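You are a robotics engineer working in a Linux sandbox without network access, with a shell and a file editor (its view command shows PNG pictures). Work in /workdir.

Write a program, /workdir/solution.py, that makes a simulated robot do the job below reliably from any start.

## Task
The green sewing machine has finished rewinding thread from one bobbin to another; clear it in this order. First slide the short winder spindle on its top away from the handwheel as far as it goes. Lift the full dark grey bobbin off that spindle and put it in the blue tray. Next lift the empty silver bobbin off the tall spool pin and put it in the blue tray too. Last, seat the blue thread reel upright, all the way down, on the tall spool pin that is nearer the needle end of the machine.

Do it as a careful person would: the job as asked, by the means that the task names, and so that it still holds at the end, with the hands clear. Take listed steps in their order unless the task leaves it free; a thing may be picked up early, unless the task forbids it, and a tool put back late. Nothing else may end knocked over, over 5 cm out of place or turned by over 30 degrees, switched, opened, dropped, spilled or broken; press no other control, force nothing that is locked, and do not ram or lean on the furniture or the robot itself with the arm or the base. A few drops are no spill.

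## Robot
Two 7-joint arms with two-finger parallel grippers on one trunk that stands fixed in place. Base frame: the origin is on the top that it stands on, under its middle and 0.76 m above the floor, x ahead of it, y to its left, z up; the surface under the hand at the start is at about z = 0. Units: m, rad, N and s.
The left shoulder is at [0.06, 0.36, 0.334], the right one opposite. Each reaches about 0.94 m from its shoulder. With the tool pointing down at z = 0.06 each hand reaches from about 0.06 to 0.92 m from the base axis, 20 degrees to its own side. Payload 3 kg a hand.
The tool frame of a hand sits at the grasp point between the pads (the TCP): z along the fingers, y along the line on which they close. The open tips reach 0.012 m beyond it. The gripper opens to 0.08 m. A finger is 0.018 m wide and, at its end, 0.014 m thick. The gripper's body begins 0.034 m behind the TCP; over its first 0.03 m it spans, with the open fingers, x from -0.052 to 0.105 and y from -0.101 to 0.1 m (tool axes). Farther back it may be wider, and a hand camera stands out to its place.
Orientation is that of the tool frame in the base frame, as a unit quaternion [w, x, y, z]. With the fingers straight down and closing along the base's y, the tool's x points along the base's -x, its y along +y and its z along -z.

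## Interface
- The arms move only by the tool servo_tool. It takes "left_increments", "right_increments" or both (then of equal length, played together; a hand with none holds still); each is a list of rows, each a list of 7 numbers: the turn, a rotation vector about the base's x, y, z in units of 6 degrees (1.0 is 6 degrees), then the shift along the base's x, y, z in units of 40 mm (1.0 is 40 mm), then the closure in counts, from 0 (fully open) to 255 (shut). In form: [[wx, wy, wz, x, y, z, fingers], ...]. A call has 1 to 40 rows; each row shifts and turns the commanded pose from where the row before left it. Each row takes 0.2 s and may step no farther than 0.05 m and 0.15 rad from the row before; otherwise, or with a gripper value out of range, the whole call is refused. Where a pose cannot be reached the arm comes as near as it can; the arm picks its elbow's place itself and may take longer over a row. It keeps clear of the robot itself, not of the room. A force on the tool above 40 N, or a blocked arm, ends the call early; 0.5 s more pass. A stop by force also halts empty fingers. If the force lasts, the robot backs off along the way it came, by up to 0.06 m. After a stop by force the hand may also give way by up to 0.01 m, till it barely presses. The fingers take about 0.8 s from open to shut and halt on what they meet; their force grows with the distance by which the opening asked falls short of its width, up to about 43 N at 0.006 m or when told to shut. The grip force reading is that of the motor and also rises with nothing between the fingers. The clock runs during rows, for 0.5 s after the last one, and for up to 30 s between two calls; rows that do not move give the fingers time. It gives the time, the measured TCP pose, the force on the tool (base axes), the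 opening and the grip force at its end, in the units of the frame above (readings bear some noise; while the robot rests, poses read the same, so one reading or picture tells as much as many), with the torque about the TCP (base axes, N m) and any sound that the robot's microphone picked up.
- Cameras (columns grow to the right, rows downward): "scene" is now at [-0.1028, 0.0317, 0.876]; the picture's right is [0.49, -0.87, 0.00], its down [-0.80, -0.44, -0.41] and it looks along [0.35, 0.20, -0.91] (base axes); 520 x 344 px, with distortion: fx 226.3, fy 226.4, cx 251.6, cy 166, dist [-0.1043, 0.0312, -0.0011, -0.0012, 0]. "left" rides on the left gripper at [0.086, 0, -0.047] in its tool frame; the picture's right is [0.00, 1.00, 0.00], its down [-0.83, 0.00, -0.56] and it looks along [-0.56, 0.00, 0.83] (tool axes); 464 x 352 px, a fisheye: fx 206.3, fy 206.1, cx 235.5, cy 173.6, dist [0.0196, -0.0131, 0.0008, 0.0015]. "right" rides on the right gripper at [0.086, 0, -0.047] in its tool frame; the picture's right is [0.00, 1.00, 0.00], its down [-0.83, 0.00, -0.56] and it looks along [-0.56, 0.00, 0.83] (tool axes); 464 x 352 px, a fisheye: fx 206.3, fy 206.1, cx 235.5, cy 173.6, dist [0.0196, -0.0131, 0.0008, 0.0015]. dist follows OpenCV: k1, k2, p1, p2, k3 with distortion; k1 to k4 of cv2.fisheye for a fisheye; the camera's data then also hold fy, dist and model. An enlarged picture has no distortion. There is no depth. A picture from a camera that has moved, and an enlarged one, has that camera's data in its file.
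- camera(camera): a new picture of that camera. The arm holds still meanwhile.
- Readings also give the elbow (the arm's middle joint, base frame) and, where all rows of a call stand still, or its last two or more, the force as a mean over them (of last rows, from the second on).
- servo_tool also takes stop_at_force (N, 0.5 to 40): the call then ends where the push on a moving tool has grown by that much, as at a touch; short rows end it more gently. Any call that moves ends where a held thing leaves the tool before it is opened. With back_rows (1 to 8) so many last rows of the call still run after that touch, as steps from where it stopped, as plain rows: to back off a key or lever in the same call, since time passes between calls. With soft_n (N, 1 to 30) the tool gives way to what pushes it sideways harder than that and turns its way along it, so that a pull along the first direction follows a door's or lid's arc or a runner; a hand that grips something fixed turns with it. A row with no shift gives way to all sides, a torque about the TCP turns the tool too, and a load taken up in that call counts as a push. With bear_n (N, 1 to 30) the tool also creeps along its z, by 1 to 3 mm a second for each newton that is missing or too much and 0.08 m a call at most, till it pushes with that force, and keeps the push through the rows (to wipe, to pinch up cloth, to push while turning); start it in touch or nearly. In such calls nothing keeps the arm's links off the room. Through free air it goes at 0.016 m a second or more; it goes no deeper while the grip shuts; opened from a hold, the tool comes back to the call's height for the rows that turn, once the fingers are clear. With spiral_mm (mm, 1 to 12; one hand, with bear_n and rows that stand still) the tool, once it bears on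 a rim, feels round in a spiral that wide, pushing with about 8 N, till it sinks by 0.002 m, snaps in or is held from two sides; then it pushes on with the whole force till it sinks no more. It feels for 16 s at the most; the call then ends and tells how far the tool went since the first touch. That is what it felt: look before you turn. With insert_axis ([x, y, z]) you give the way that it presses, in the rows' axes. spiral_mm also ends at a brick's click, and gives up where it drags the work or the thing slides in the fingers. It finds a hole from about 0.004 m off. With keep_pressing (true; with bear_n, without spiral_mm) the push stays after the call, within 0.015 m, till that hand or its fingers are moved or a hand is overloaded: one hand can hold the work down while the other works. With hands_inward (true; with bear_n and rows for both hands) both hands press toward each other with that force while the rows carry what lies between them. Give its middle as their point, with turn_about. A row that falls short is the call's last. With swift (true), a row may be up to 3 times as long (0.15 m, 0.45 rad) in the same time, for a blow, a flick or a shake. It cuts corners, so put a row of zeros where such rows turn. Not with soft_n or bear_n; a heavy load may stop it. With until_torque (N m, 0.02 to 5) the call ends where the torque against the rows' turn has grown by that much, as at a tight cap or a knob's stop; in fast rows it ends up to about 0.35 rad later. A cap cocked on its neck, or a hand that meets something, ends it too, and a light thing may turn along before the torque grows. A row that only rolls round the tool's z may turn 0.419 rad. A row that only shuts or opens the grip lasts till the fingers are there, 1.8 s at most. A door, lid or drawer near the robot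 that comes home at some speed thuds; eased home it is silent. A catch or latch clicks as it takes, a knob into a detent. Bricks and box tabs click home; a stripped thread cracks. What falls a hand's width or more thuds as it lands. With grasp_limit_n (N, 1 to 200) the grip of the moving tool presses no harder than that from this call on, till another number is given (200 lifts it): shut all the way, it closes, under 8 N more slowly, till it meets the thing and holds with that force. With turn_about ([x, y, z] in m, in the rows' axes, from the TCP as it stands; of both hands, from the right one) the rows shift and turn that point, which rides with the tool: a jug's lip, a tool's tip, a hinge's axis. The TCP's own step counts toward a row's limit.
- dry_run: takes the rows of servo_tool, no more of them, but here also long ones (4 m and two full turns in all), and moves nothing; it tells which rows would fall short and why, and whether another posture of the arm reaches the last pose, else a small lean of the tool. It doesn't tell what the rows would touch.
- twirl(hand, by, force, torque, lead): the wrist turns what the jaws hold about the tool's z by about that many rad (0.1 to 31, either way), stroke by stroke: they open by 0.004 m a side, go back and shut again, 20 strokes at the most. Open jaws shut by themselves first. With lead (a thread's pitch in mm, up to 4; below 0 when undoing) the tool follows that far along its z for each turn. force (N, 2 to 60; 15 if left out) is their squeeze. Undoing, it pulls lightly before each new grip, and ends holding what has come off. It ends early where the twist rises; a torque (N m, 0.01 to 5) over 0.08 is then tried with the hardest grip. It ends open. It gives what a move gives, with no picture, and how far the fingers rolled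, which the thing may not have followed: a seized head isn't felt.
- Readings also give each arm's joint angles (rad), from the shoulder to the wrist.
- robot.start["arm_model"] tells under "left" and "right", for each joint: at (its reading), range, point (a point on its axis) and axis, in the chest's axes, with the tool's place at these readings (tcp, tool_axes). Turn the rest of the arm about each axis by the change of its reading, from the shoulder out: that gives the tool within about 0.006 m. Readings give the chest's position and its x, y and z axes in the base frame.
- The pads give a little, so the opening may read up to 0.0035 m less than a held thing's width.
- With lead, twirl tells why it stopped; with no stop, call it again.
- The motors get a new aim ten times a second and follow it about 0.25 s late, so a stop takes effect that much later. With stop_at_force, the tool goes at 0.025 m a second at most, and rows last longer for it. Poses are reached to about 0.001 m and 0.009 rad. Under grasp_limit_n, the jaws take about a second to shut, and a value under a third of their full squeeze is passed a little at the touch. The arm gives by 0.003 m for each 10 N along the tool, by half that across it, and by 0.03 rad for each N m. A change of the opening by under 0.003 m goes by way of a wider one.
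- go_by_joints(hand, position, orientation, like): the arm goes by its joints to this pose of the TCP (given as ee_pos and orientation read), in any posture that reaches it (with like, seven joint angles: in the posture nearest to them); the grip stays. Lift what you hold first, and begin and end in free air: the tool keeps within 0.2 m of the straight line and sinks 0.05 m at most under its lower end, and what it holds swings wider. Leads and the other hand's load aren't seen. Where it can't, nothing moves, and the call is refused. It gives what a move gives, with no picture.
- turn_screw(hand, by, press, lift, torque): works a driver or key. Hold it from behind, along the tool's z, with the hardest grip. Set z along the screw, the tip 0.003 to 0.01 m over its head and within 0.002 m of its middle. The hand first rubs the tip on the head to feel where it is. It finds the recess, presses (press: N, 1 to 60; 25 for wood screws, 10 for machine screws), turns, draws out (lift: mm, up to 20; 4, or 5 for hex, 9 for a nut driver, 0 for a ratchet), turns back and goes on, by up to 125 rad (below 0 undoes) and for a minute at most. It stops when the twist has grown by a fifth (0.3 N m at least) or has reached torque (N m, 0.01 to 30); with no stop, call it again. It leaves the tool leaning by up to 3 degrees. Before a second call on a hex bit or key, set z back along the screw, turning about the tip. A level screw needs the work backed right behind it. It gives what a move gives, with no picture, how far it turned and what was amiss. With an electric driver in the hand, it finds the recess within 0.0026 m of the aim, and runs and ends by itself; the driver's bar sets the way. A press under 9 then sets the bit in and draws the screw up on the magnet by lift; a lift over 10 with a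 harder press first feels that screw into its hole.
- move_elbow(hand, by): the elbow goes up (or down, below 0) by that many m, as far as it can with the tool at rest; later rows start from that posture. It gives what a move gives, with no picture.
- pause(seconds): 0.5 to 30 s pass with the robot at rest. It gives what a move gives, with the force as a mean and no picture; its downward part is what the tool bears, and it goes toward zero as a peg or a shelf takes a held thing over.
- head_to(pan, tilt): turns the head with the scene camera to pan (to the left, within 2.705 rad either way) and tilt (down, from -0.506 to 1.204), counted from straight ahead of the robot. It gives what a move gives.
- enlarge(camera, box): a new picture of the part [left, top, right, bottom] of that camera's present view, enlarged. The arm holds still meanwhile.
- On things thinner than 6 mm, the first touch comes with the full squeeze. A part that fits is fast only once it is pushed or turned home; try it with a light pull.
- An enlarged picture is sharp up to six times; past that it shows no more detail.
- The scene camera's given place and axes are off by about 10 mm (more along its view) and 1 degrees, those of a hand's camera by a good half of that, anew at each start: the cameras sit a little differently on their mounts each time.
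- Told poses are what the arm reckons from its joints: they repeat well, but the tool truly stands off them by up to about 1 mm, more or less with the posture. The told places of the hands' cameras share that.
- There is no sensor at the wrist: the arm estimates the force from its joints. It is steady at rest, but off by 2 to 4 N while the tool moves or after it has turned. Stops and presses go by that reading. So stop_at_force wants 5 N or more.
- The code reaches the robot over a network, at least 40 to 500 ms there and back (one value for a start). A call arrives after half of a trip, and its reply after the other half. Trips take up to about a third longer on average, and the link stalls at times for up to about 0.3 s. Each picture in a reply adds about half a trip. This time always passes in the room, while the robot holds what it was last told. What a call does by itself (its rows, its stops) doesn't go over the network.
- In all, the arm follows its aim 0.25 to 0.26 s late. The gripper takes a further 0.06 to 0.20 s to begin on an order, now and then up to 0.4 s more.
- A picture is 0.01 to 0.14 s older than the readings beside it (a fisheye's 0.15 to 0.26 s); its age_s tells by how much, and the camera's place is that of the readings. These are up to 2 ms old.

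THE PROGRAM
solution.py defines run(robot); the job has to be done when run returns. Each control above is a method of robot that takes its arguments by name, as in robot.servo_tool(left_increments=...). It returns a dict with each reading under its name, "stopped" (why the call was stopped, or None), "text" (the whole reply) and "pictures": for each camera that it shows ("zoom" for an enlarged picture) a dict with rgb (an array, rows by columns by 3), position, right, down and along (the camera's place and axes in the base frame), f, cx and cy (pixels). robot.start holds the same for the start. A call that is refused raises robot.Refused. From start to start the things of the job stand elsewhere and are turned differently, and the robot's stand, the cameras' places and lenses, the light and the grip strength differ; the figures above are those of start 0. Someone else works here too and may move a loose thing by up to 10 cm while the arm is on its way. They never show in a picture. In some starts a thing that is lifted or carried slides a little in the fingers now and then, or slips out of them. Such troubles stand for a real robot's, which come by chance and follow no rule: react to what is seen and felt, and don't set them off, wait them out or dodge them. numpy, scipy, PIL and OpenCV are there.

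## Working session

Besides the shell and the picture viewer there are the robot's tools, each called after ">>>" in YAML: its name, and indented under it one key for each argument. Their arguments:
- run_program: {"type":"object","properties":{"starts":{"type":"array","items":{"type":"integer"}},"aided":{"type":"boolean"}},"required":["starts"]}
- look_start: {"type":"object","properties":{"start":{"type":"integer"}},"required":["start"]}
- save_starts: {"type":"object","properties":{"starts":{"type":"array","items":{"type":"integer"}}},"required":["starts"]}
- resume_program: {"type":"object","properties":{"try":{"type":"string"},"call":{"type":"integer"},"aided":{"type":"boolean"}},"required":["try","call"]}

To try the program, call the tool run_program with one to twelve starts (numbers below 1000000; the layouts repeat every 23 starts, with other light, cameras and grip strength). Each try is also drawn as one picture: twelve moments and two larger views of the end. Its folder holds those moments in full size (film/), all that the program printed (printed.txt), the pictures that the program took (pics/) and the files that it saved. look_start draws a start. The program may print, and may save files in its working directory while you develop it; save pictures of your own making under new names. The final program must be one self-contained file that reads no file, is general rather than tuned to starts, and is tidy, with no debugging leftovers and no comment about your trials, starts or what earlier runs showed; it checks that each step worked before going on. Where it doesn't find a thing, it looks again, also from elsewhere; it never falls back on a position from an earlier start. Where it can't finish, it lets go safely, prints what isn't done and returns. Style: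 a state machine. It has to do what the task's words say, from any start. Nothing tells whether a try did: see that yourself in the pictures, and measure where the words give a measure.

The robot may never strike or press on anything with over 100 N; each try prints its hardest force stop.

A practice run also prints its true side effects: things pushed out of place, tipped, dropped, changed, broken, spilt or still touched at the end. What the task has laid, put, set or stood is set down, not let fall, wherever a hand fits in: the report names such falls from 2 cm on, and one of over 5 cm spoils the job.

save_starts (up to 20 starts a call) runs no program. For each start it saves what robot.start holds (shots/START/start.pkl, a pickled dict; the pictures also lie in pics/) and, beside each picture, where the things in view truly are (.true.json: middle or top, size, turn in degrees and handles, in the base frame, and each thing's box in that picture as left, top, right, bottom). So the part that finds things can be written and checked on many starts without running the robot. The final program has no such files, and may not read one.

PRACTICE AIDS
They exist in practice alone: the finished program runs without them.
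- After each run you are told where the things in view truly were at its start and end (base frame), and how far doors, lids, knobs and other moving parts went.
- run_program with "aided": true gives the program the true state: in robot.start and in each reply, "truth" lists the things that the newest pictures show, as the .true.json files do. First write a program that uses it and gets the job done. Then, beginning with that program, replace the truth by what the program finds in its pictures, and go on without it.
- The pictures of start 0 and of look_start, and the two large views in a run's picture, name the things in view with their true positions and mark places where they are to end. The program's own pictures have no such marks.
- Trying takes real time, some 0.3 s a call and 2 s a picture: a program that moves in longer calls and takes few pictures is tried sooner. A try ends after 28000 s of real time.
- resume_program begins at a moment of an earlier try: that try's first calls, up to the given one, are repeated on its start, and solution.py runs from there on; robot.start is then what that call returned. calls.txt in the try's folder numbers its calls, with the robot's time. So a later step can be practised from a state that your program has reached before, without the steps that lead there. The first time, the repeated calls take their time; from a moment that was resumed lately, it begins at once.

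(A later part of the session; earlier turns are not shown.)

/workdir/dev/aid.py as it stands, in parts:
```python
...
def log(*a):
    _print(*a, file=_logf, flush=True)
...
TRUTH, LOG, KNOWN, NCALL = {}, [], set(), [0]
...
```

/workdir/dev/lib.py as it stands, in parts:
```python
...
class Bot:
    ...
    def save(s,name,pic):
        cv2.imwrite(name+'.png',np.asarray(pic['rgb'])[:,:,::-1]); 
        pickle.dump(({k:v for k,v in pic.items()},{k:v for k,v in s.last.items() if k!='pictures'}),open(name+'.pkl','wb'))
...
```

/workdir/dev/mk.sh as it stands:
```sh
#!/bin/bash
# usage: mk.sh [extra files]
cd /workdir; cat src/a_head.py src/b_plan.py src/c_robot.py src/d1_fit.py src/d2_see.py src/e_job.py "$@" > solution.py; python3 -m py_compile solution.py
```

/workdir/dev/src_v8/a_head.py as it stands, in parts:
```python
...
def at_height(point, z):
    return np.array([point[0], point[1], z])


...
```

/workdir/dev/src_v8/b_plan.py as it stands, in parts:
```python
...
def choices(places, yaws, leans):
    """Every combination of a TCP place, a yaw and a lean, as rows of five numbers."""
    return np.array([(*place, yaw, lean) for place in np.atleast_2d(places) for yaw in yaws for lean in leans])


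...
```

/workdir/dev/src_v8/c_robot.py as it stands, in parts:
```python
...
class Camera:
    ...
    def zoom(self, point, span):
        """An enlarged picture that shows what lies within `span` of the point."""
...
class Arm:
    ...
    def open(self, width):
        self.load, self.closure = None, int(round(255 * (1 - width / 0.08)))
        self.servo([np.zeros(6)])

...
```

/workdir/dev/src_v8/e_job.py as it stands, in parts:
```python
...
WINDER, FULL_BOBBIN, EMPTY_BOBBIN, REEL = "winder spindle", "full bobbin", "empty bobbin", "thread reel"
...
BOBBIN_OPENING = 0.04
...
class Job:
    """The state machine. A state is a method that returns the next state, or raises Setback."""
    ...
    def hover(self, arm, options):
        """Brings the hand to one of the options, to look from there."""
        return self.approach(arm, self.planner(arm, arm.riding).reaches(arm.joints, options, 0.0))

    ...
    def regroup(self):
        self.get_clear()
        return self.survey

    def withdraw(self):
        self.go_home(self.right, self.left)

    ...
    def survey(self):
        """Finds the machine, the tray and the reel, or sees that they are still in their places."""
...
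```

View /workdir/runs/051_start1008/film.png

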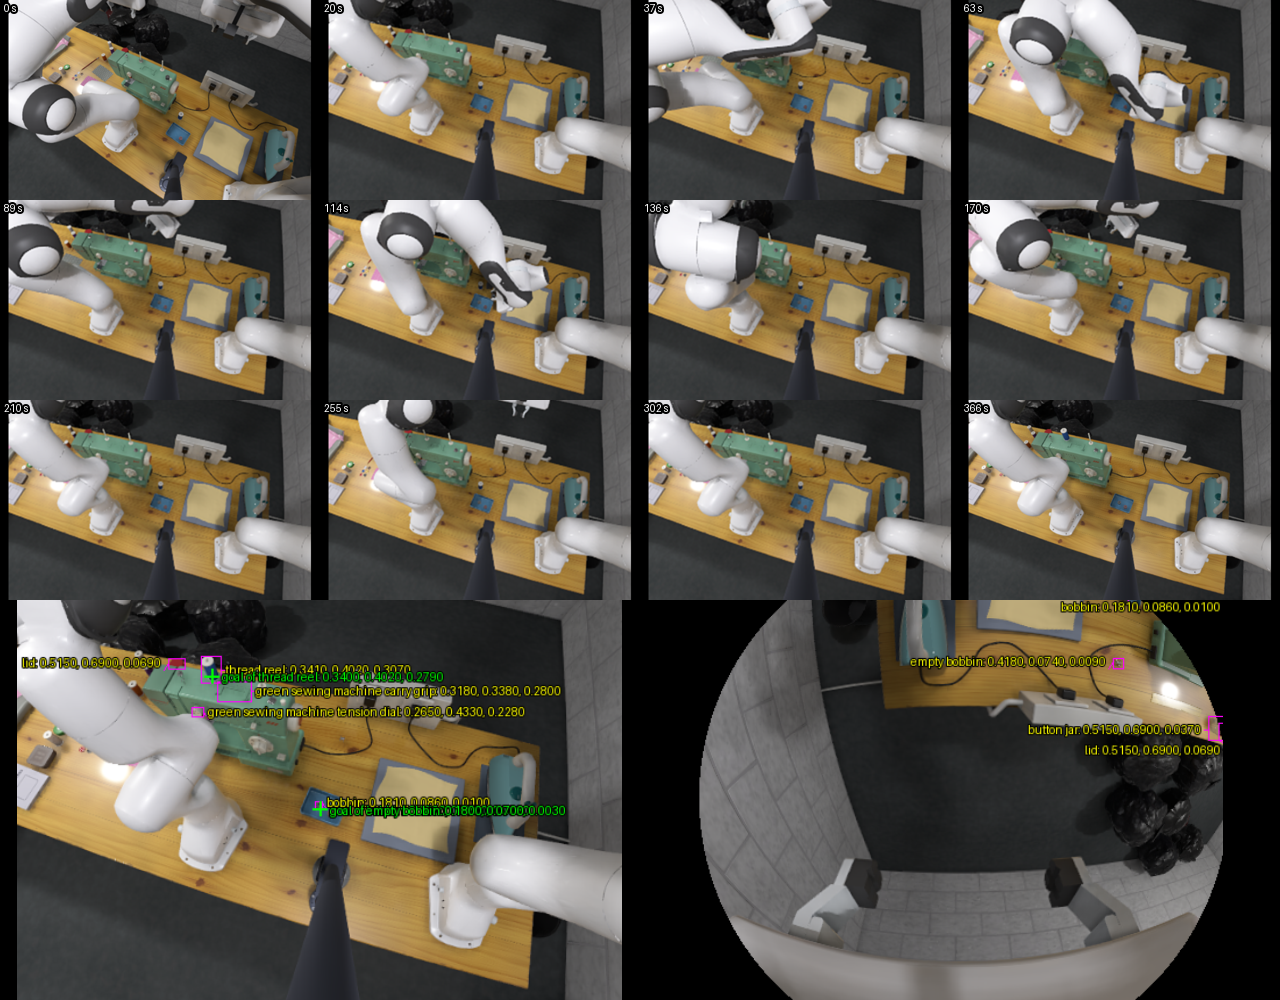

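View /workdir/runs/051_start1002/film.png

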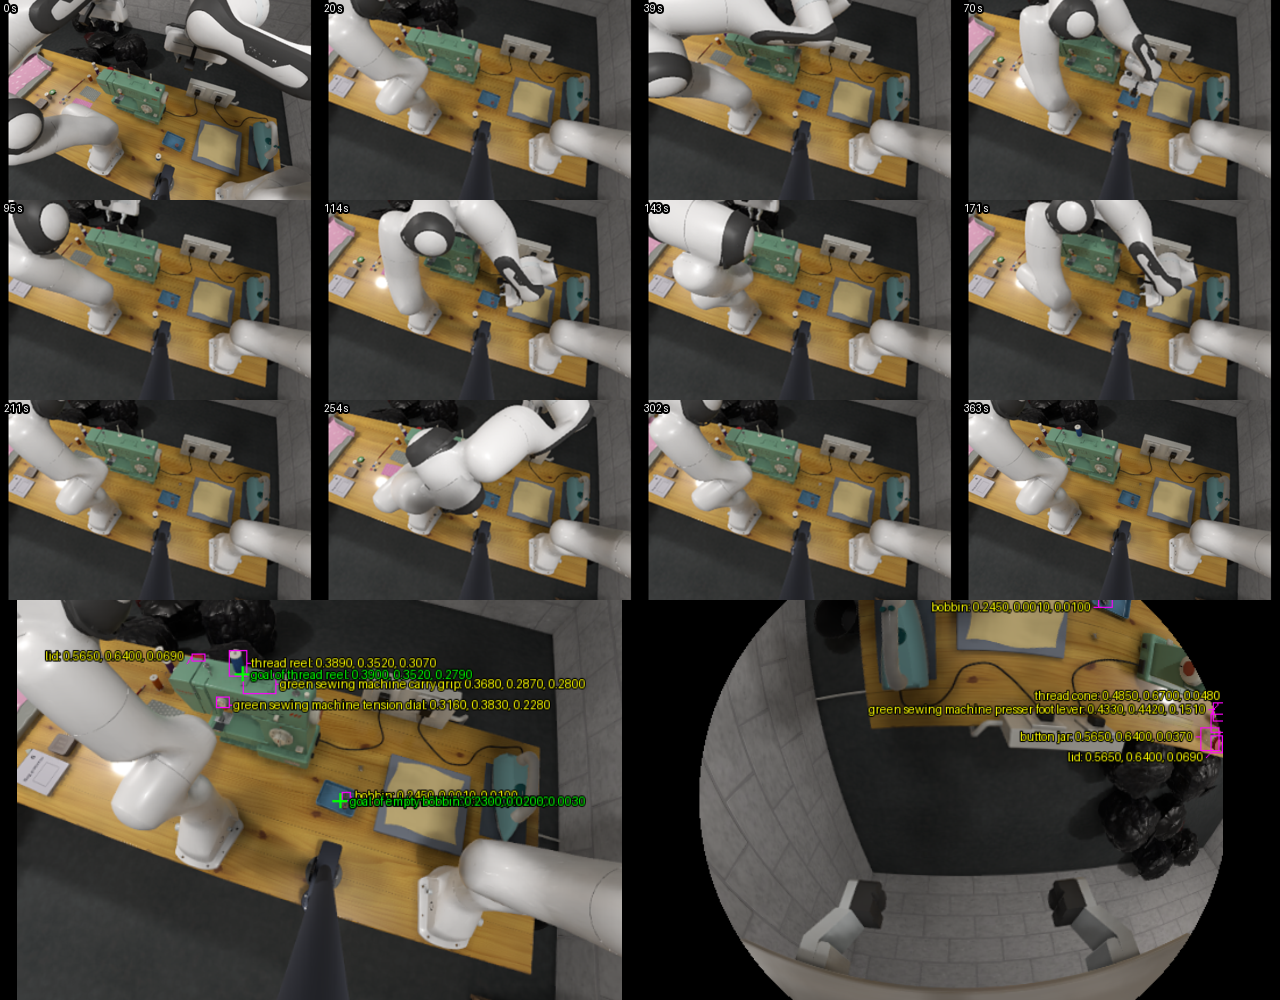

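```bash
cd /workdir && ls runs/051_start1002/pics | grep png | tr '\n' ' ' | cut -c1-2500; echo; ls runs/051_start1008/pics | grep png | tr '\n' ' ' | cut -c1-1500; echo; cat dev/v3.py; cat dev/aid.py; cat dev/direct.py
```

```text
000_left.png 000_right.png 000_scene.png 007_scene.png 012_zoom.png 013_left.png 016_zoom.png 017_zoom.png 025_left.png 026_zoom.png 034_zoom.png 038_zoom.png 045_zoom.png 052_left.png 053_zoom.png 054_zoom.png 057_left.png 068_left.png 069_zoom.png 077_zoom.png 081_zoom.png 094_left.png 095_zoom.png 096_zoom.png 110_left.png 112_zoom.png 113_zoom.png 120_zoom.png 124_zoom.png 137_left.png 138_zoom.png 144_left.png 145_left.png 146_zoom.png 147_zoom.png 149_zoom.png 150_zoom.png 151_zoom.png 152_zoom.png 153_zoom.png 154_zoom.png 155_zoom.png 156_zoom.png 157_zoom.png 159_zoom.png 160_zoom.png 161_zoom.png 162_zoom.png 163_zoom.png 164_zoom.png 165_zoom.png 166_zoom.png 167_zoom.png 168_zoom.png 169_zoom.png 170_zoom.png 171_zoom.png 172_zoom.png 174_zoom.png 177_zoom.png 178_zoom.png 179_zoom.png 180_zoom.png 181_zoom.png 182_zoom.png 183_zoom.png 184_zoom.png 185_zoom.png 186_zoom.png 188_zoom.png 189_zoom.png 190_zoom.png 191_zoom.png 192_zoom.png 193_zoom.png 194_zoom.png 195_zoom.png 196_zoom.png 197_scene.png 198_zoom.png 199_zoom.png 200_zoom.png 201_zoom.png 202_zoom.png 203_zoom.png 204_zoom.png 205_zoom.png 206_zoom.png 207_zoom.png 208_zoom.png 209_zoom.png 210_zoom.png 211_zoom.png 212_zoom.png 213_zoom.png 214_zoom.png 215_zoom.png 216_zoom.png 222_left.png 223_zoom.png 224_zoom.png 225_zoom.png 226_zoom.png 227_zoom.png 228_zoom.png 229_zoom.png 230_zoom.png 231_zoom.png 232_zoom.png 233_zoom.png 234_zoom.png 235_zoom.png 237_zoom.png 238_zoom.png 239_zoom.png 240_zoom.png 241_zoom.png 245_left.png 246_zoom.png 247_zoom.png 248_zoom.png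 249_zoom.png 250_zoom.png 251_zoom.png 252_zoom.png 253_zoom.png 255_zoom.png 256_zoom.png 257_zoom.png 258_zoom.png 259_zoom.png 260_zoom.png 261_zoom.png 262_zoom.png 263_zoom.png 264_zoom.png 265_zoom.png 266_zoom.png 270_left.png 271_zoom.png 272_zoom.png 273_zoom.png 274_zoom.png 275_zoom.png 276_zoom.png 278_zoom.png 279_zoom.png 280_zoom.png 281_zoom.png 282_zoom.png 283_zoom.png 284_zoom.png 285_zoom.png 286_zoom.png 287_zoom.png 288_zoom.png 292_left.png 293_zoom.png 294_zoom.png 295_zoom.png 296_zoom.png 297_zoom.png 298_zoom.png 300_zoom.png 301_zoom.png 302_zoom.png 303_zoom.png 304_zoom.png 305_zoom.png 306_zoom.png 307_zoom.png 308_zoom.png 309_zoom.png 310_zoom.png 311_zoom.png 312_zoom.png 313_zoom.png 315_zoom.png 316_zoom.png 325_zoom.png 327_zoom.png 341_zoom.png 342_zoom.png 356_zoom.png 

000_left.png 000_right.png 000_scene.png 007_scene.png 013_zoom.png 014_left.png 017_zoom.png 018_zoom.png 025_left.png 026_zoom.png 035_zoom.png 039_zoom.png 045_zoom.png 053_left.png 054_zoom.png 055_zoom.png 060_left.png 071_left.png 072_zoom.png 080_zoom.png 084_zoom.png 098_left.png 099_zoom.png 100_zoom.png 114_left.png 116_zoom.png 117_zoom.png 124_zoom.png 128_zoom.png 142_left.png 143_zoom.png 148_left.png 149_left.png 151_zoom.png 152_zoom.png 153_zoom.png 154_zoom.png 155_zoom.png 156_zoom.png 157_zoom.png 158_zoom.png 159_zoom.png 160_zoom.png 162_zoom.png 163_zoom.png 164_zoom.png 165_zoom.png 166_zoom.png 167_zoom.png 168_zoom.png 169_zoom.png 170_zoom.png 171_zoom.png 172_zoom.png 173_zoom.png 175_zoom.png 176_zoom.png 179_zoom.png 180_zoom.png 181_zoom.png 182_zoom.png 183_zoom.png 184_zoom.png 185_zoom.png 186_zoom.png 188_zoom.png 189_zoom.png 190_zoom.png 191_zoom.png 192_zoom.png 193_zoom.png 194_zoom.png 195_zoom.png 196_zoom.png 197_zoom.png 198_zoom.png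 199_scene.png 200_zoom.png 201_zoom.png 202_zoom.png 203_zoom.png 204_zoom.png 205_zoom.png 206_zoom.png 207_zoom.png 208_zoom.png 209_zoom.png 210_zoom.png 211_zoom.png 212_zoom.png 213_zoom.png 214_zoom.png 215_zoom.png 216_zoom.png 217_zoom.png 223_left.png 224_zoom.png 225_zoom.png 226_zoom.png 227_zoom.png 228_zoom.png 229_zoom.png 230_zoom.png 231_zoom.png 232_zoom.png 233_zoom.png 234_zoom.png 236_zoom.png 237_zoom.png 238_zoom.png 239_zoom.png 240_zoom.png 241_zoom.png 242_zoom.png 247_left.png 2

"""v3.py COLS SIZE run:pnum ..."""
import sys; sys.path.insert(0,'dev')
from ds import *
cols, size = int(sys.argv[1]), int(sys.argv[2])
rs = []
for a in sys.argv[3:]:
    run, ns = a.split(":")
    for n in ns.split(","):
        rs.append(load(glob.glob(f"/workdir/runs/{run}/p{int(n):03d}_*.pkl")[0]))
sheet([r['data']['rgb'] for r in rs], cols, size, [r['name'].replace('start','')[1:26] for r in rs])


# ---- development aids
import pickle, builtins, sys, time
_logf = open("log.txt", "w")
_print = builtins.print
def log(*a):
    _print(*a, file=_logf, flush=True)
def print(*a):
    log("##", *a)
    if not str(a[0]).startswith("done"): _print(*a)
np.set_printoptions(precision=4, suppress=True, linewidth=200)
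TRUTH, LOG, KNOWN, NCALL = {}, [], set(), [0]
def _learn(reply):
    t = reply.get("truth")
    if t:
        things = t if isinstance(t, list) else t.get("things", [])
        for th in things:
            if th["name"] == "thread reel" and th["centre"][0] > .45 and th["centre"][1] > .5: continue
            if th["name"] == "bobbin" and not TRUTH.get("bobbin") is None and th is not [t for t in things if t["name"] == "bobbin"][0]:
                TRUTH["red bobbin"] = th; continue
            TRUTH[th["name"]] = th
_call = Link.call
def _call2(self, name, **a):
    NCALL[0] += 1
    try:
        r = _call(self, name, **a)
    except Setback as e:
        log("    REFUSED", str(e)[:200], np.round(a.get("like", 0), 2))
        raise
    _learn(r)
    extra = {k: v for k, v in r.items() if k not in KNOWN and not any(w in k for w in ("mean force", "joints allow", "times; it", "taken", "stopped in row", "every row"))}
    stop = r.get("stopped")
    s = "right" if "right_increments" in a or a.get("hand") == "right" else "left"
    if stop or (extra and name != "dry_run"):
        log("   ", name, "t", r.get("t"), "at", r.get(s + "_ee_pos"), "F", r.get(s + "_ft_force"), "w", r.get(s + "_gripper_width"), "stopped", stop and ("touch" if "as much as was asked" in stop else stop[:160]), str(extra)[:200])
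    if name == "go_by_joints":
        d = np.array(r[a["hand"] + "_joint angles"]) - a["like"]
        if np.abs(d).max() > 0.3: log("    joints off", np.round(a["like"], 2), np.round(d, 2))
    return r
Link.call = _call2
def _save(cls):
    inner = cls.picture
    def picture(self, data):
        p = inner(self, data)
        if cls is Camera and isinstance(self, HandCamera): return p
        f = sys._getframe(1)
        while f.f_code.co_name in ("wide", "zoom", "close_up", "picture", "<genexpr>"): f = f.f_back
        d = dict(data); d["rgb"] = cv2.imencode(".png", np.asarray(d["rgb"], np.uint8))[1]
        LOG.append(1); p.number = len(LOG)
        pickle.dump(dict(tag=f.f_code.co_name, data=d, readings={k: v for k, v in self.link.readings.items() if k != "pictures"}, truth=dict(TRUTH),
                         error=self.error.copy(), cast=self.cast, hand=p.hand), open(f"p{len(LOG):03d}_{f.f_code.co_name}.pkl", "wb"))
        return p
    cls.picture = picture
_save(Camera); _save(HandCamera)
_SEEN = []
_fit = fit
def fit(*a, **k):
    r = _fit(*a, **k); _SEEN.append(round(float(r[1]), 2)); return r
def _short(r):
    if isinstance(r, Frame): return f"({r.x:.4f} {r.y:.4f} {r.yaw:.1f})"
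    if isinstance(r, Reel): return f"{r.middle} {np.round(r.axis, 3)}"
    if isinstance(r, np.ndarray) and r.ndim == 2: return f"{len(r)} points"
    return r
def _watch(name):
    inner = globals()[name]
    def f(picture, *a, **k):
        _SEEN.clear(); t = time.process_time(); r = inner(picture, *a, **k)
        log(f"    p{getattr(picture, 'number', 0)} {name} ->", _short(r), _SEEN, f"{time.process_time() - t:.1f}s"); return r
    globals()[name] = f
for _n in [n for n in globals() if n.startswith("find_")] + ["mount_error", "shows_windows", "tray_contents", "reel_height_on_pin"]: _watch(_n)
def _trace(name):
    inner = getattr(Job, name)
    def f(self, *a, **k):
        r = self.link.readings
        if name == "approach":
            res = inner(self, *a, **k)
            log(f"  [{r['t']}] approach {a[0].side}", res and f"{res.place} yaw {res.yaw:.0f} lean {res.lean} room {res.room:.3f} {np.round(res.entry, 2)}")
            return res
        log(f"[{r['t']}] call {NCALL[0]} {name} w{r['left_gripper_width']}/{r['right_gripper_width']}")
        return inner(self, *a, **k)
    f.__name__ = name
    setattr(Job, name, f)
for _n in "approach survey regroup slide_winder take_bobbin search_bobbin retrieve_bobbin lift_bobbin stow_bobbin take_reel move_reel seat_reel press_reel_home withdraw give_up".split():
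    if hasattr(Job, _n): _trace(_n)
_init = Link.__init__
def _init2(self, robot):
    pics = dict(robot.start.get("pictures", {}))
    last = {}
    for c in ("scene", "left", "right"):
        if c not in pics:
            r = robot.camera(camera=c); pics[c] = r["pictures"][c]; _learn(r)
    if "left_ee_pos" not in robot.start:
        last = robot.pause(seconds=0.5)
    _init(self, robot); self.readings.update(last); self.readings["pictures"] = pics
    KNOWN.update(self.readings.keys()); KNOWN.update(["truth", "stopped", "text", "pictures"]); _learn(robot.start)
Link.__init__ = _init2
_gtp = Job.go_to_posture
def _gtp2(self, arm, goal):
    ok = _gtp(self, arm, goal)
    if not ok: log("    NO PATH", arm.side, np.round(arm.joints, 2), np.round(goal, 2))
    return ok
Job.go_to_posture = _gtp2
_cs = Arm.can_shift
def _cs2(self, way):
    ok = _cs(self, way)
    if not ok: log("    CANT SHIFT", self.side, self.position, way, np.round(self.joints, 2), self.link.readings["text"][:300].replace("\n", " "))
    return ok
Arm.can_shift = _cs2


# ---- log the direct reach
_dr = Planner.direct_reach
def _dr2(self, *a):
    r = _dr(self, *a); log("  DIRECT", r and f"{r.place} yaw {r.yaw:.0f} room {r.room:.3f}"); return r
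Planner.direct_reach = _dr2
_sd = Arm.set_down
def _sd2(self, reach, opening):
    log("  DIRECT joints off", np.round(self.joints - reach.entry, 2))
    return _sd(self, reach, opening)
Arm.set_down = _sd2
```

```bash
cd /workdir && cat > dev/v6.py <<'E'
"""v6.py COLS SIZE png ..."""
import sys, numpy as np
from PIL import Image, ImageDraw
cols, size = int(sys.argv[1]), int(sys.argv[2]); fs = sys.argv[3:]
rows = -(-len(fs)//cols)
im = Image.new("RGB", (cols*size, rows*size))
for i,f in enumerate(fs):
    p = Image.open(f).convert("RGB"); s = size/max(p.size); p = p.resize((int(p.size[0]*s), int(p.size[1]*s)), Image.LANCZOS)
    ImageDraw.Draw(p).text((3,3), f.split('/')[-3][-9:]+' '+f.split('/')[-1], fill=(255,255,0))
    im.paste(p, ((i%cols)*size, (i//cols)*size))
im.save("/workdir/view/m.png")
E
a=runs/051_start1002/pics; b=runs/051_start1008/pics; python dev/v6.py 4 440 $a/094_left.png $a/095_zoom.png $a/137_left.png $a/222_left.png $b/098_left.png $b/099_zoom.png $b/142_left.png $b/247_left.png
```

```text
(no output)
```

View /workdir/view/m.png

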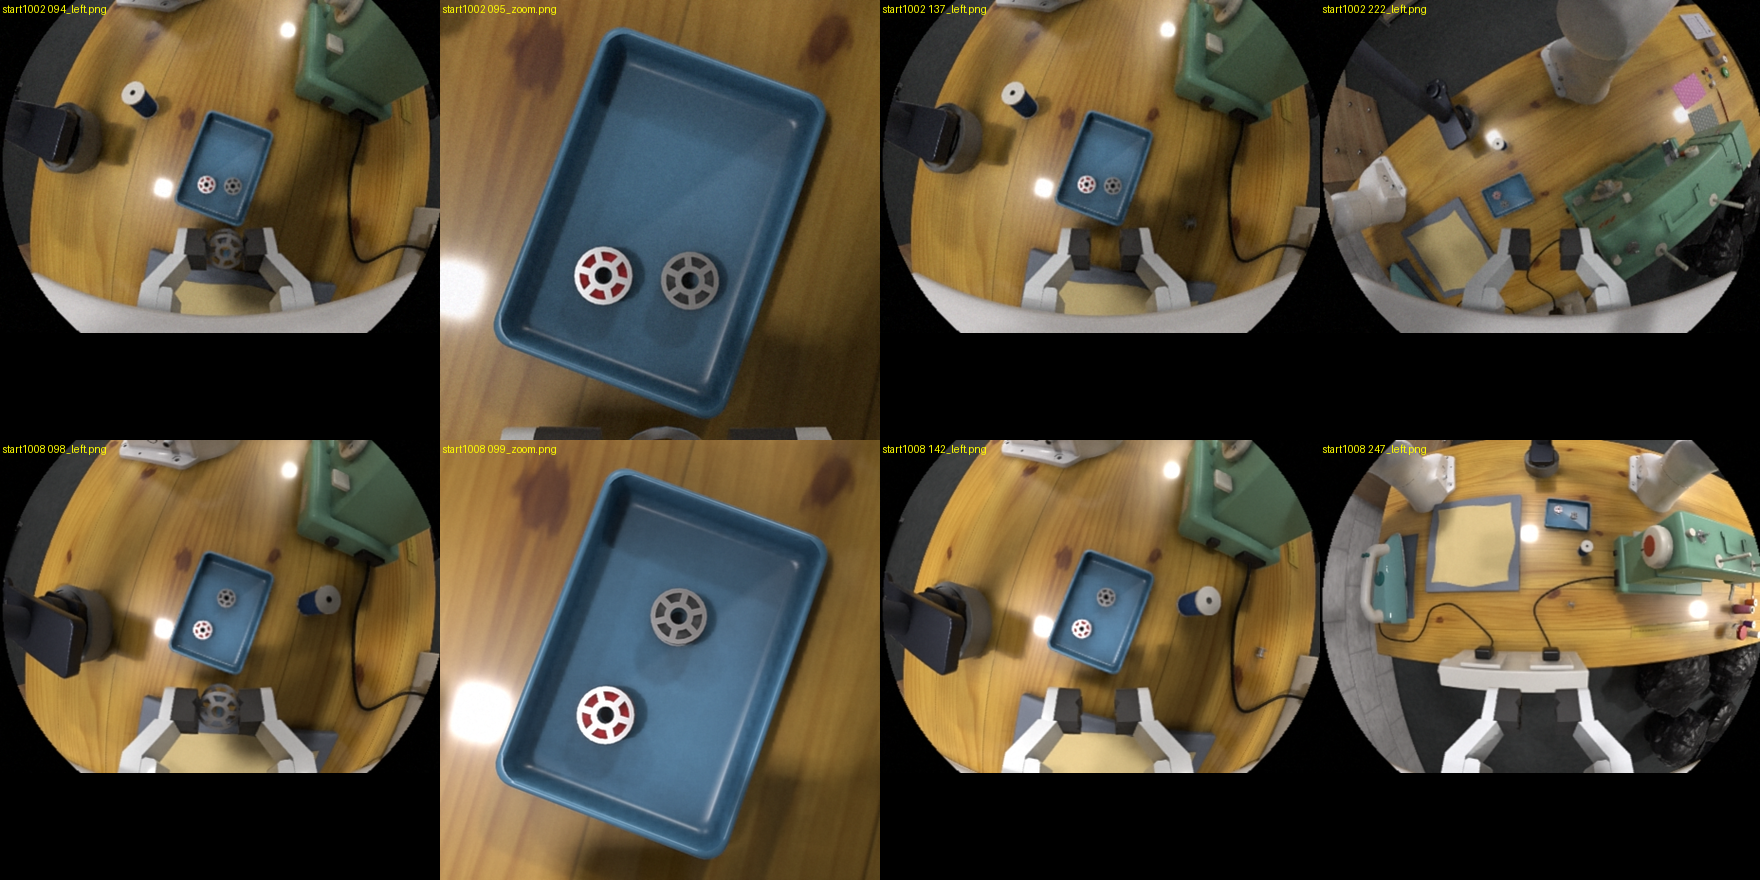

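```bash
cd /workdir && cat dev/ds.py dev/t_edge2.py dev/drop3.py dev/drop4.py dev/onlyreel.py dev/noreel.py dev/lg.py; grep -l "tipped" -r runs/*/printed.txt 2>/dev/null | head; grep -l "bobbin is no longer between" runs/*/printed.txt
```

```text
"""dataset helpers"""
import glob, pickle, os, sys, importlib.util, numpy as np, cv2
np.set_printoptions(precision=4, suppress=True, linewidth=170)
def lib(*names):
    ns = {}
    src = "".join(open(f"/workdir/src/{n}").read() for n in (names or [f for f in sorted(os.listdir("/workdir/src")) if f[0] in "abcd" and f.endswith(".py")]))
    open("/workdir/dev/_lib.py", "w").write(src)
    spec = importlib.util.spec_from_file_location("_lib", "/workdir/dev/_lib.py"); m = importlib.util.module_from_spec(spec); sys.modules["_lib"] = m; spec.loader.exec_module(m)
    return m
def load(f):
    r = pickle.load(open(f, "rb")); r["data"]["rgb"] = cv2.imdecode(r["data"]["rgb"], -1); r["file"] = f
    r["run"] = f.split("/")[-2]; r["name"] = r["run"] + "/" + f.split("/")[-1][:-4]
    return r
def files(tag, runs="01[678]_*"):
    out = []
    for pat in runs.split(","):
        out += sorted(glob.glob(f"/workdir/runs/{pat}/p*_{tag}.pkl"))
    return out
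CASTS = {}
def cast(L, r):
    if "cast" in r: return r["cast"]
    n = int(r["run"].split("start")[1]); cam = "scene" if r["data"]["position"][2] > .8 else side(r)
    if (n, cam) not in CASTS:
        d = pickle.load(open(f"/workdir/shots/{n}/start.pkl", "rb"))["pictures"][cam]
        CASTS[n, cam] = L.Picture(d, *L.Camera.told(d)).colour_cast()
    return CASTS[n, cam]
def pic(L, r, error=None, hand=False):
    d = r["data"]; pos, axes = np.array(d["position"]), np.array([d["right"], d["down"], d["along"]])
    if error is None: error = r.get("error", np.zeros(6))
    p = L.Picture(d, pos + error[3:] @ axes, L.Rotation.from_rotvec(error[:3]).as_matrix() @ axes, cast(L, r))
    if hand and pos[2] < .8:
        w = r["readings"][side(r) + "_gripper_width"]; p.hand = (*pose(L, r), w, bool(r["readings"][side(r) + "_grasp_force"] > 8 and w > .007))
    p.rgb = d["rgb"].astype(np.float32)
    return p
def side(r):
    p = np.array(r["data"]["position"])
    return min(("left", "right"), key=lambda s: np.linalg.norm(p - r["readings"][s + "_ee_pos"]))
def pose(L, r, s=None):
    s = s or side(r)
    return np.array(r["readings"][s + "_ee_pos"]), L.Rotation.from_quat(np.roll(r["readings"][s + "_orientation"], -1)).as_matrix()
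def sheet(images, cols, size, labels=None, out="/workdir/view/m.png"):
    tiles = []
    for i, im in enumerate(images):
        im = np.clip(im, 0, 255).astype(np.uint8)
        if im.ndim == 2: im = np.dstack([im] * 3)
        k = size / max(im.shape[:2]); im = cv2.resize(im, None, fx=k, fy=k, interpolation=cv2.INTER_AREA if k < 1 else cv2.INTER_LINEAR)
        tiles.append(np.ascontiguousarray(im))
    h, w = max(t.shape[0] for t in tiles), max(t.shape[1] for t in tiles)
    rows = (len(tiles) + cols - 1) // cols
    big = np.zeros((rows * (h + 2), cols * (w + 2), 3), np.uint8)
    for i, t in enumerate(tiles):
        if labels: cv2.putText(t, labels[i], (3, 12), 0, .4, (255, 0, 0), 1)
        y, x = i // cols * (h + 2), i % cols * (w + 2); big[y:y + t.shape[0], x:x + t.shape[1]] = t
    cv2.imwrite(out, big[..., ::-1])
def draw(p, *outlines, colour=(255, 0, 0)):
    im = np.ascontiguousarray(np.clip(p.rgb, 0, 255).astype(np.uint8)) if hasattr(p, "rgb") else p
    for o in outlines:
        for u in p.pixels(o[p.shows(o[:, :3]) & (o[:, 9] > 0), :3]):
            if np.abs(u).max() < 5000: cv2.circle(im, (int(round(u[0] * 8)), int(round(u[1] * 8))), 7, colour, -1, cv2.LINE_AA, 3)
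    return im
def ortho(L, p, origin, u, v, half, res):
    t = np.arange(-half, half, res); g = np.stack(np.meshgrid(t, t), -1)
    return L.sample(p.rgb, p.pixels(origin + g[..., :1] * u + g[..., 1:] * v))
def pin(r):
    return np.array(r["truth"]["green sewing machine left spool pin"]["top"]) * (1, 1, 0)
import sys; sys.path.insert(0, 'dev')
from ds import *
rows = sum((pickle.load(open(f"dev/edge{i}.pkl", "rb")) for i in (0, 1)), [])
print(len(rows), np.mean([r[7] for r in rows]))
rows.sort(key=lambda r: -r[1])
sel = rows[:42]
sheet([im for r in sel for im in r[3:5]], 14, 108, [t for r in sel for t in (f"{r[0]*100:.0f} {r[1]*100:.0f} {r[2]*100:.0f}", r[5][1:3] + r[5][9:16])])


# ---- fault injection: let the reel go while the hand moves
_rng = np.random.default_rng()
_DROPPED = set()
_lift = Arm.lift
def _lift2(self, load, height):
    _lift(self, load, height)
    if load.name != REEL or load.name in _DROPPED: return
    _DROPPED.add(load.name)
    try:
        self.shift(_rng.uniform(0.02, 0.1) * UP)
        self.shift(np.zeros(3), turn=self.axes[:, 1] * _rng.choice([-0.3, 0.3]))
    except Setback:
        pass
    a = _rng.uniform(0, 6.28)
    wide = int(255 * (1 - (self.opening + .012) / .08))
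    self.link.call("servo_tool", **{f"{self.side}_increments": [[0, 0, 0, .15 * np.cos(a), .15 * np.sin(a), .1, wide]] * 5})
    self.link.call("servo_tool", **{f"{self.side}_increments": [[0, 0, 0, 0, 0, 0, 255]] * 5})
    print("INJECT", load.name)
    self.check_load()
Arm.lift = _lift2


# ---- fault injection: let each bobbin go somewhere along its carry
_rng = np.random.default_rng()
_DROPPED, _WHEN = set(), {}
def _let_go(arm, way):
    name = arm.load.name
    _DROPPED.add(name)
    print("INJECT", name, np.round(arm.position, 3), np.round(way, 3))
    wide = int(255 * (1 - (arm.opening + .008) / .08))
    arm.link.call("servo_tool", **{f"{arm.side}_increments": [[0, 0, 0, *map(float, way / 3 / .04), wide]] * 3})
    arm.link.call("servo_tool", **{f"{arm.side}_increments": [[0, 0, 0, 0, 0, 0, 255]] * 5})
    arm.check_load()
_travel = Arm.travel
def _travel2(self, goal):
    if self.load and self.load.name != REEL and self.load.name not in _DROPPED:
        left = _WHEN.setdefault(self.load.name, [_rng.uniform(0.03, 0.6)])
        postures = np.linspace(self.joints, goal, 41)
        places, _ = self.chain.tool_pose(postures)
        run = np.r_[0, np.cumsum(length(np.diff(places, axis=0)))]
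        if run[-1] > left[0] + 0.01:
            i = int(np.clip(np.searchsorted(run, left[0]), 2, 38))
            for _ in range(4):
                if _travel(self, postures[i]): break
            way = places[min(i + 8, 40)] - self.position
            _let_go(self, way * min(1, 0.06 / max(length(way), 1e-6)))
        left[0] -= run[-1]
    return _travel(self, goal)
Arm.travel = _travel2
_sd = Arm.set_down
def _sd2(self, reach, opening):
    if self.load.name != REEL and self.load.name not in _DROPPED:
        _let_go(self, np.zeros(3))
    return _sd(self, reach, opening)
Arm.set_down = _sd2


_jinit = Job.__init__
def _jinit2(self, robot):
    _jinit(self, robot); self.to_do = [REEL]; self.tray_stock = np.zeros((0, 2))
Job.__init__ = _jinit2
Job.reel_height = lambda self: None
def _stop(self):
    print("READY TO SEAT"); self.put_on_table(self.left, self.free_spots(HIGH_GRIP_Z)); self.to_do = []
_stop.__name__ = "seat_reel"
Job.seat_reel = _stop


# ---- leave the reel step out
_ns = Job.next_step
def _ns2(self):
    return self.withdraw if self.to_do == [REEL] else _ns(self)
_ns2.__name__ = "next_step"
Job.next_step = _ns2
"""compact log summary: lg.py RUNGLOB"""
import sys, glob, re
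for d in sorted(glob.glob(f"/workdir/runs/{sys.argv[1]}")):
    try: L = open(d + "/log.txt").read().splitlines()
    except FileNotFoundError: continue
    states, notes, low = [], [], {}
    for l in L:
        m = re.match(r"\[([\d.]+)\] call (\d+) (\w+)", l)
        if m:
            if m[3] not in ("lift_bobbin",): states.append(f"{m[3].split('_')[0]}@{float(m[1]):.0f}/{m[2]}")
            continue
        if l.startswith("##"):
            if not l.startswith("## done"): notes.append(l)
            continue
        m = re.match(r"\s+p(\d+) (\w+) -> (.*) (\[[^\[]*\]) ([\d.]+)s", l)
        if m:
            seen = eval(m[4])
            if m[3].startswith("None"): notes.append(f"p{m[1]} {m[2]} None {seen}")
            elif seen: low[m[2]] = min(low.get(m[2], 1), max(seen))
            continue
        if "approach" in l:
            m = re.search(r"room ([-\d.]+)", l)
            if not m or float(m[1]) < 0.008 or "right" in l: notes.append(l.strip()[:100])
            continue
        if "stopped touch" in l and "heard" not in l: continue
        if "'heard': 'click'" in l: continue
        notes.append(l.strip()[:230])
    print("==", d.split("/")[-1], " ".join(states))
    print("   low:", " ".join(f"{k.replace('find_','')}={v}" for k, v in low.items()))
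    for n in notes: print("   ", n)
runs/023_start11/printed.txt
runs/023_start6/printed.txt
runs/023_start7/printed.txt
runs/023_start9/printed.txt
runs/024_start11/printed.txt
runs/024_start13/printed.txt
runs/024_start6/printed.txt
runs/024_start9/printed.txt
runs/036_start3/printed.txt
runs/038_start303/printed.txt
runs/039_start46/printed.txt
runs/039_start47/printed.txt
runs/039_start48/printed.txt
runs/039_start49/printed.txt
runs/039_start50/printed.txt
runs/039_start51/printed.txt
runs/039_start52/printed.txt
runs/039_start53/printed.txt
runs/039_start54/printed.txt
runs/039_start55/printed.txt
runs/045_start51/printed.txt
runs/046_start71/printed.txt
runs/047_start47/printed.txt
runs/047_start48/printed.txt
runs/047_start52/printed.txt
runs/047_start55/printed.txt
runs/047_start57/printed.txt
runs/050_start75/printed.txt
runs/051_start1002/printed.txt
runs/051_start1008/printed.txt
```

```bash
cd /workdir && for d in runs/039_* runs/047_* runs/036_start3 runs/038_start303 runs/045_start51; do echo "== $d: $(grep -v '^done' $d/printed.txt | tr '\n' '|' | cut -c1-420)"; done
```

```text
== runs/039_start46: INJECT full bobbin [0.349 0.102 0.316] [-0.011 -0.027 -0.022]|stow_bobbin: the full bobbin is no longer between the fingers|retrieve_bobbin: no clear way to the full bobbin|retrieve_bobbin: no clear way to the full bobbin|INJECT empty bobbin [0.359 0.044 0.284] [-0.029 -0.029 -0.043]|stow_bobbin: the empty bobbin is no longer between the fingers|not done: seat the thread reel on its spool pin|
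== runs/039_start47: INJECT full bobbin [0.33  0.075 0.298] [-0.017 -0.027 -0.023]|stow_bobbin: the full bobbin is no longer between the fingers|INJECT empty bobbin [0.363 0.155 0.366] [-0.002 -0.024 -0.024]|stow_bobbin: the empty bobbin is no longer between the fingers|retrieve_bobbin: no clear way to the empty bobbin|retrieve_bobbin: no clear way to the empty bobbin|retrieve_bobbin: no clear way to the empty bobbin|retrieve_bobbin: no 
== runs/039_start48: INJECT full bobbin [0.348 0.056 0.319] [-0.01  -0.025 -0.021]|stow_bobbin: the full bobbin is no longer between the fingers|retrieve_bobbin: no clear way to the full bobbin|retrieve_bobbin: no clear way to the full bobbin|retrieve_bobbin: no clear way to the full bobbin|retrieve_bobbin: no clear way to the full bobbin|retrieve_bobbin: no clear way to the full bobbin|the full bobbin can't be picked up|INJECT empty bob
== runs/039_start49: INJECT full bobbin [0.313 0.185 0.341] [-0.004 -0.028 -0.02 ]|stow_bobbin: the full bobbin is no longer between the fingers|retrieve_bobbin: no clear way to the full bobbin|retrieve_bobbin: no clear way to the full bobbin|retrieve_bobbin: no clear way to the full bobbin|retrieve_bobbin: no clear way to the full bobbin|retrieve_bobbin: no clear way to the full bobbin|the full bobbin can't be picked up|INJECT empty bob
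== runs/039_start50: INJECT full bobbin [0.297 0.019 0.236] [-0.017 -0.018 -0.024]|stow_bobbin: the full bobbin is no longer between the fingers|INJECT empty bobbin [0.356 0.025 0.236] [-0.041 -0.027 -0.035]|stow_bobbin: the empty bobbin is no longer between the fingers|not done: seat the thread reel on its spool pin|
== runs/039_start51: INJECT full bobbin [ 0.27  -0.055  0.203] [-0.023 -0.017 -0.028]|stow_bobbin: the full bobbin is no longer between the fingers|lift_bobbin: the empty bobbin is no longer between the fingers|the empty bobbin is not to be seen|not done: put the empty bobbin in the tray|not done: seat the thread reel on its spool pin|
== runs/039_start52: INJECT full bobbin [0.349 0.067 0.328] [-0.011 -0.027 -0.021]|stow_bobbin: the full bobbin is no longer between the fingers|retrieve_bobbin: no clear way to the full bobbin|retrieve_bobbin: no clear way to the full bobbin|retrieve_bobbin: no clear way to the full bobbin|retrieve_bobbin: no clear way to the full bobbin|retrieve_bobbin: no clear way to the full bobbin|the full bobbin can't be picked up|INJECT empty bob
== runs/039_start53: INJECT full bobbin [0.248 0.05  0.06 ] [0. 0. 0.]|stow_bobbin: the full bobbin is no longer between the fingers|INJECT empty bobbin [0.31  0.049 0.203] [-0.042 -0.023 -0.036]|stow_bobbin: the empty bobbin is no longer between the fingers|not done: seat the thread reel on its spool pin|
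== runs/039_start54: INJECT full bobbin [ 0.226 -0.079  0.153] [-0.001  0.015  0.012]|stow_bobbin: the full bobbin is no longer between the fingers|the full bobbin is not to be seen|INJECT empty bobbin [0.462 0.129 0.325] [-0.001 -0.056 -0.023]|stow_bobbin: the empty bobbin is no longer between the fingers|not done: put the full bobbin in the tray|not done: seat the thread reel on its spool pin|
== runs/039_start55: INJECT full bobbin [0.28  0.094 0.201] [-0.027 -0.016 -0.028]|stow_bobbin: the full bobbin is no longer between the fingers|search_bobbin: the machine is not to be seen|search_bobbin: the machine is not to be seen|search_bobbin: the machine is not to be seen|search_bobbin: the machine is not to be seen|search_bobbin: the machine is not to be seen|search_bobbin: the machine is not to be seen|search_bobbin: the machine
== runs/047_start47: INJECT full bobbin [ 0.258 -0.024  0.138] [ 0.028  0.006 -0.01 ]|stow_bobbin: the full bobbin is no longer between the fingers|retrieve_bobbin: the full bobbin is no longer where it was|retrieve_bobbin: the full bobbin is no longer where it was|retrieve_bobbin: the full bobbin is no longer where it was|retrieve_bobbin: the full bobbin is no longer where it was|retrieve_bobbin: the full bobbin is no longer where it wa
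== runs/047_start48: INJECT full bobbin [ 0.292 -0.033  0.237] [-0.018 -0.019 -0.025]|stow_bobbin: the full bobbin is no longer between the fingers|retrieve_bobbin: the full bobbin is no longer between the fingers|INJECT empty bobbin [0.414 0.024 0.313] [-0.031 -0.034 -0.039]|stow_bobbin: the empty bobbin is no longer between the fingers|retrieve_bobbin: the empty bobbin is not gripped where it was seen|retrieve_bobbin: the empty bobbin 
== runs/047_start52: INJECT full bobbin [ 0.248 -0.048  0.061] [0. 0. 0.]|stow_bobbin: the full bobbin is no longer between the fingers|INJECT empty bobbin [ 0.388 -0.014  0.278] [-0.037 -0.027 -0.039]|stow_bobbin: the empty bobbin is no longer between the fingers|retrieve_bobbin: the empty bobbin is no longer where it was|retrieve_bobbin: no clear way to the empty bobbin|retrieve_bobbin: no clear way to the empty bobbin|retrieve_bobbin:
== runs/047_start55: INJECT full bobbin [0.324 0.147 0.282] [-0.017 -0.024 -0.018]|stow_bobbin: the full bobbin is no longer between the fingers|INJECT empty bobbin [0.333 0.109 0.213] [-0.043 -0.024 -0.034]|stow_bobbin: the empty bobbin is no longer between the fingers|the empty bobbin is not to be seen|not done: put the empty bobbin in the tray|not done: seat the thread reel on its spool pin|
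== runs/047_start57: INJECT full bobbin [0.274 0.092 0.265] [-0.016 -0.021 -0.025]|stow_bobbin: the full bobbin is no longer between the fingers|INJECT empty bobbin [0.323 0.048 0.202] [-0.035 -0.013 -0.015]|stow_bobbin: the empty bobbin is no longer between the fingers|the empty bobbin is not to be seen|not done: put the empty bobbin in the tray|not done: seat the thread reel on its spool pin|
== runs/036_start3: stow_bobbin: the empty bobbin is no longer between the fingers|the empty bobbin is not to be seen|INJECT thread reel|take_reel: the thread reel is no longer between the fingers|not done: put the empty bobbin in the tray|
== runs/038_start303: stow_bobbin: the empty bobbin is no longer between the fingers|retrieve_bobbin: the right hand met something on its way|retrieve_bobbin: the right hand met something on its way|retrieve_bobbin: the empty bobbin is not gripped where it was seen|retrieve_bobbin: the empty bobbin is not gripped where it was seen|retrieve_bobbin: the empty bobbin is not gripped where it was seen|retrieve_bobbin: the empty bobbin is not g
```

```bash
cd /workdir && cat > dev/edgelook.py <<'E'


# ---- look at a stray bobbin from several places (needs aided)
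def run(robot):
    job = Job(robot); job.to_do = [EMPTY_BOBBIN, REEL]; job.last_lifted = EMPTY_BOBBIN
    job.regroup(); job.survey()
    b = TRUTH.get("empty bobbin"); log("TRUE", b)
    c = np.array(b["centre"])
    arm = job.left
    arm.open(BOBBIN_OPENING)
    for z in (0.2, 0.1, 0.06):
        for yaw in (-150, -110, -70, -30, 10):
            for lean in (0, 35):
                try:
                    if job.hover(arm, choices(at_height(c, z), [yaw], [lean])):
                        arm.camera.zoom(c, 0.03)
                except Setback as e:
                    log("setback", e)
    job.withdraw()
E
dev/mk.sh dev/aid.py dev/edgelook.py; sed -n 78,84p runs/051_start1002/calls.txt
```

```text
78 114.4 s enlarge
79 115.5 s enlarge
80 119.5 s servo_tool
81 120.7 s servo_tool
82 120.8 s dry_run
83 124.8 s servo_tool
84 127.4 s go_by_joints
```

>>> resume_program:
  try: "051_start1002"
  call: 80
  aided: true

```text
start 1002: the program ran to its end; ended at 290 s after 160 calls; force stops 0; side effects: bobbin bare tipped; picture: runs/052_start1002/film.png
truly, at the start (base frame, m): bobbin middle [0.362, 0.179, 0.287], turned 0.0 degrees; blue bobbin tray top [0.23, 0.02, 0.003], turned 85.0 degrees; empty bobbin middle [0.39, 0.352, 0.285], turned 0.0 degrees; thread reel middle [0.108, 0.072, 0.028], turned 113.0 degrees; green sewing machine left spool pin top [0.39, 0.352, 0.279], turned -90.0 degrees; green sewing machine carry grip middle [0.368, 0.288, 0.28], turned to -0.0 degrees (shut 0.0, open 90.0); green sewing machine handwheel middle [0.37, 0.137, 0.218], turned to -0.0 degrees (shut 0.0, open 360.0); green sewing machine tension dial middle [0.315, 0.383, 0.228], turned to 60.0 degrees (shut 0.0, open 180.0); green sewing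 machine stitch length slider middle [0.314, 0.229, 0.223], slid to 0.022 (shut 0.0, open 0.033); green sewing machine run button middle [0.318, 0.383, 0.203], slid to -0.0 (shut 0.0, open 0.003); green sewing machine stitch dial middle [0.31, 0.224, 0.135], turned to 0.0 degrees (shut 0.0, open 250.0); green sewing machine middle [0.367, 0.336, 0.172], turned -90.0 degrees; green sewing machine reverse lever middle [0.309, 0.168, 0.102], slid to -0.0 (shut 0.0, open 0.012)
truly, at the end (base frame, m): bobbin middle [0.245, 0.001, 0.01], turned 110.0 degrees; blue bobbin tray top [0.23, 0.02, 0.003], turned 85.0 degrees; empty bobbin middle [0.353, -0.021, 0.009], turned -74.0 degrees; thread reel middle [0.108, 0.072, 0.028], turned 113.0 degrees; green sewing machine left spool pin top [0.39, 0.352, 0.279], turned -90.0 degrees; green sewing machine presser foot lever middle [0.433, 0.442, 0.151], turned to 69.9 degrees (shut 0.0, open 70.0); lid middle [0.565, 0.64, 0.069], turned -90.0 degrees; green sewing machine tension dial middle [0.315, 0.383, 0.228], turned to 60.0 degrees (shut 0.0, open 180.0); green sewing machine carry grip middle [0.368, 0.287, 0.28], turned to -0.0 degrees (shut 0.0, open 90.0); green sewing machine needle bar middle [0.347, 0.44, 0.131], slid to 0.0003 (shut 0.0, open 0.028); thread cone middle [0.485, 0.67, 0.048], turned 0.0 degrees; button jar middle [0.565, 0.64, 0.037], turned -90.0 degrees; green sewing machine presser foot middle [0.36, 0.444, 0.111], slid to 0.007 (shut 0.0, open 0.007)
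truly, parts that move: green sewing machine carry grip turns from 0 (shut) to 90 (open) degrees: -0 at the start, -0 to -0 on the way, -0 at the end; green sewing machine handwheel turns from 0 (shut) to 360 (open) degrees: -0 at the start, -0 to -0 on the way, -0 at the end; green sewing machine tension dial turns from 0 (shut) to 180 (open) degrees: 60 at the start, 60 to 60 on the way, 60 at the end; green sewing machine stitch length slider slides from 0 (shut) to 33 (open) mm: 22 at the start, 22 to 22 on the way, 22 at the end; green sewing machine run button slides from 0 (shut) to 3 (open) mm: -0 at the start, -0 to -0 on the way, -0 at the end; green sewing machine stitch dial turns from 0 (shut) to 250 (open) degrees: 0 at the start, 0 to 0 on the way, 0 at the end; green sewing machine reverse lever slides from 0 (shut) to 12 (open) mm: -0 at the start, -0 to -0 on the way, -0 at the end; green sewing machine bobbin cover slides from 0 (shut) to 27 (open) mm: 0 at the start, 0 to 0 on the way, 0 at the end
```

>>> resume_program:
  try: "051_start1008"
  call: 83
  aided: true

```text
start 1008: the program ran to its end; ended at 261 s after 106 calls; force stops 0; side effects: bobbin bare tipped; picture: runs/053_start1008/film.png
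truly, at the start (base frame, m): bobbin middle [0.312, 0.229, 0.287], turned 0.0 degrees; blue bobbin tray top [0.18, 0.07, 0.003], turned 85.0 degrees; empty bobbin middle [0.34, 0.402, 0.285], turned 0.0 degrees; thread reel middle [0.28, 0.107, 0.028], turned -61.0 degrees; green sewing machine left spool pin top [0.34, 0.402, 0.279], turned -90.0 degrees; green sewing machine carry grip middle [0.318, 0.338, 0.28], turned to -0.0 degrees (shut 0.0, open 90.0); green sewing machine tension dial middle [0.265, 0.433, 0.228], turned to 60.0 degrees (shut 0.0, open 180.0); green sewing machine stitch length slider middle [0.264, 0.279, 0.223], slid to 0.022 (shut 0.0, open 0.033); green sewing machine handwheel middle [0.32, 0.187, 0.218], turned to -0.0 degrees (shut 0.0, open 360.0); green sewing machine middle [0.317, 0.386, 0.172], turned -90.0 degrees
truly, at the end (base frame, m): bobbin middle [0.181, 0.086, 0.01], turned 89.0 degrees; blue bobbin tray top [0.18, 0.07, 0.003], turned 85.0 degrees; empty bobbin middle [0.418, 0.074, 0.009], turned -7.0 degrees; thread reel middle [0.28, 0.107, 0.028], turned -61.0 degrees; green sewing machine left spool pin top [0.34, 0.402, 0.279], turned -90.0 degrees; green sewing machine carry grip middle [0.318, 0.338, 0.28], turned to -0.0 degrees (shut 0.0, open 90.0); lid middle [0.515, 0.69, 0.069], turned -90.0 degrees; green sewing machine tension dial middle [0.265, 0.433, 0.228], turned to 60.0 degrees (shut 0.0, open 180.0); button jar middle [0.515, 0.69, 0.037], turned -90.0 degrees; green sewing machine presser foot middle [0.31, 0.494, 0.111], slid to 0.007 (shut 0.0, open 0.007)
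truly, parts that move: green sewing machine carry grip turns from 0 (shut) to 90 (open) degrees: -0 at the start, -0 to -0 on the way, -0 at the end; green sewing machine tension dial turns from 0 (shut) to 180 (open) degrees: 60 at the start, 60 to 60 on the way, 60 at the end; green sewing machine stitch length slider slides from 0 (shut) to 33 (open) mm: 22 at the start, 22 to 22 on the way, 22 at the end; green sewing machine handwheel turns from 0 (shut) to 360 (open) degrees: -0 at the start, -0 to -0 on the way, -0 at the end; green sewing machine stitch dial turns from 0 (shut) to 250 (open) degrees: 0 at the start, 0 to 0 on the way, 0 at the end; green sewing machine reverse lever slides from 0 (shut) to 12 (open) mm: -0 at the start, -0 to -0 on the way, -0 at the end; green sewing machine bobbin cover slides from 0 (shut) to 27 (open) mm: 0 at the start, 0 to 0 on the way, 0 at the end; green sewing machine power switch slides from 0 (shut) to 8 (open) mm: 0 at the start, 0 to 0 on the way, 0 at the end
```

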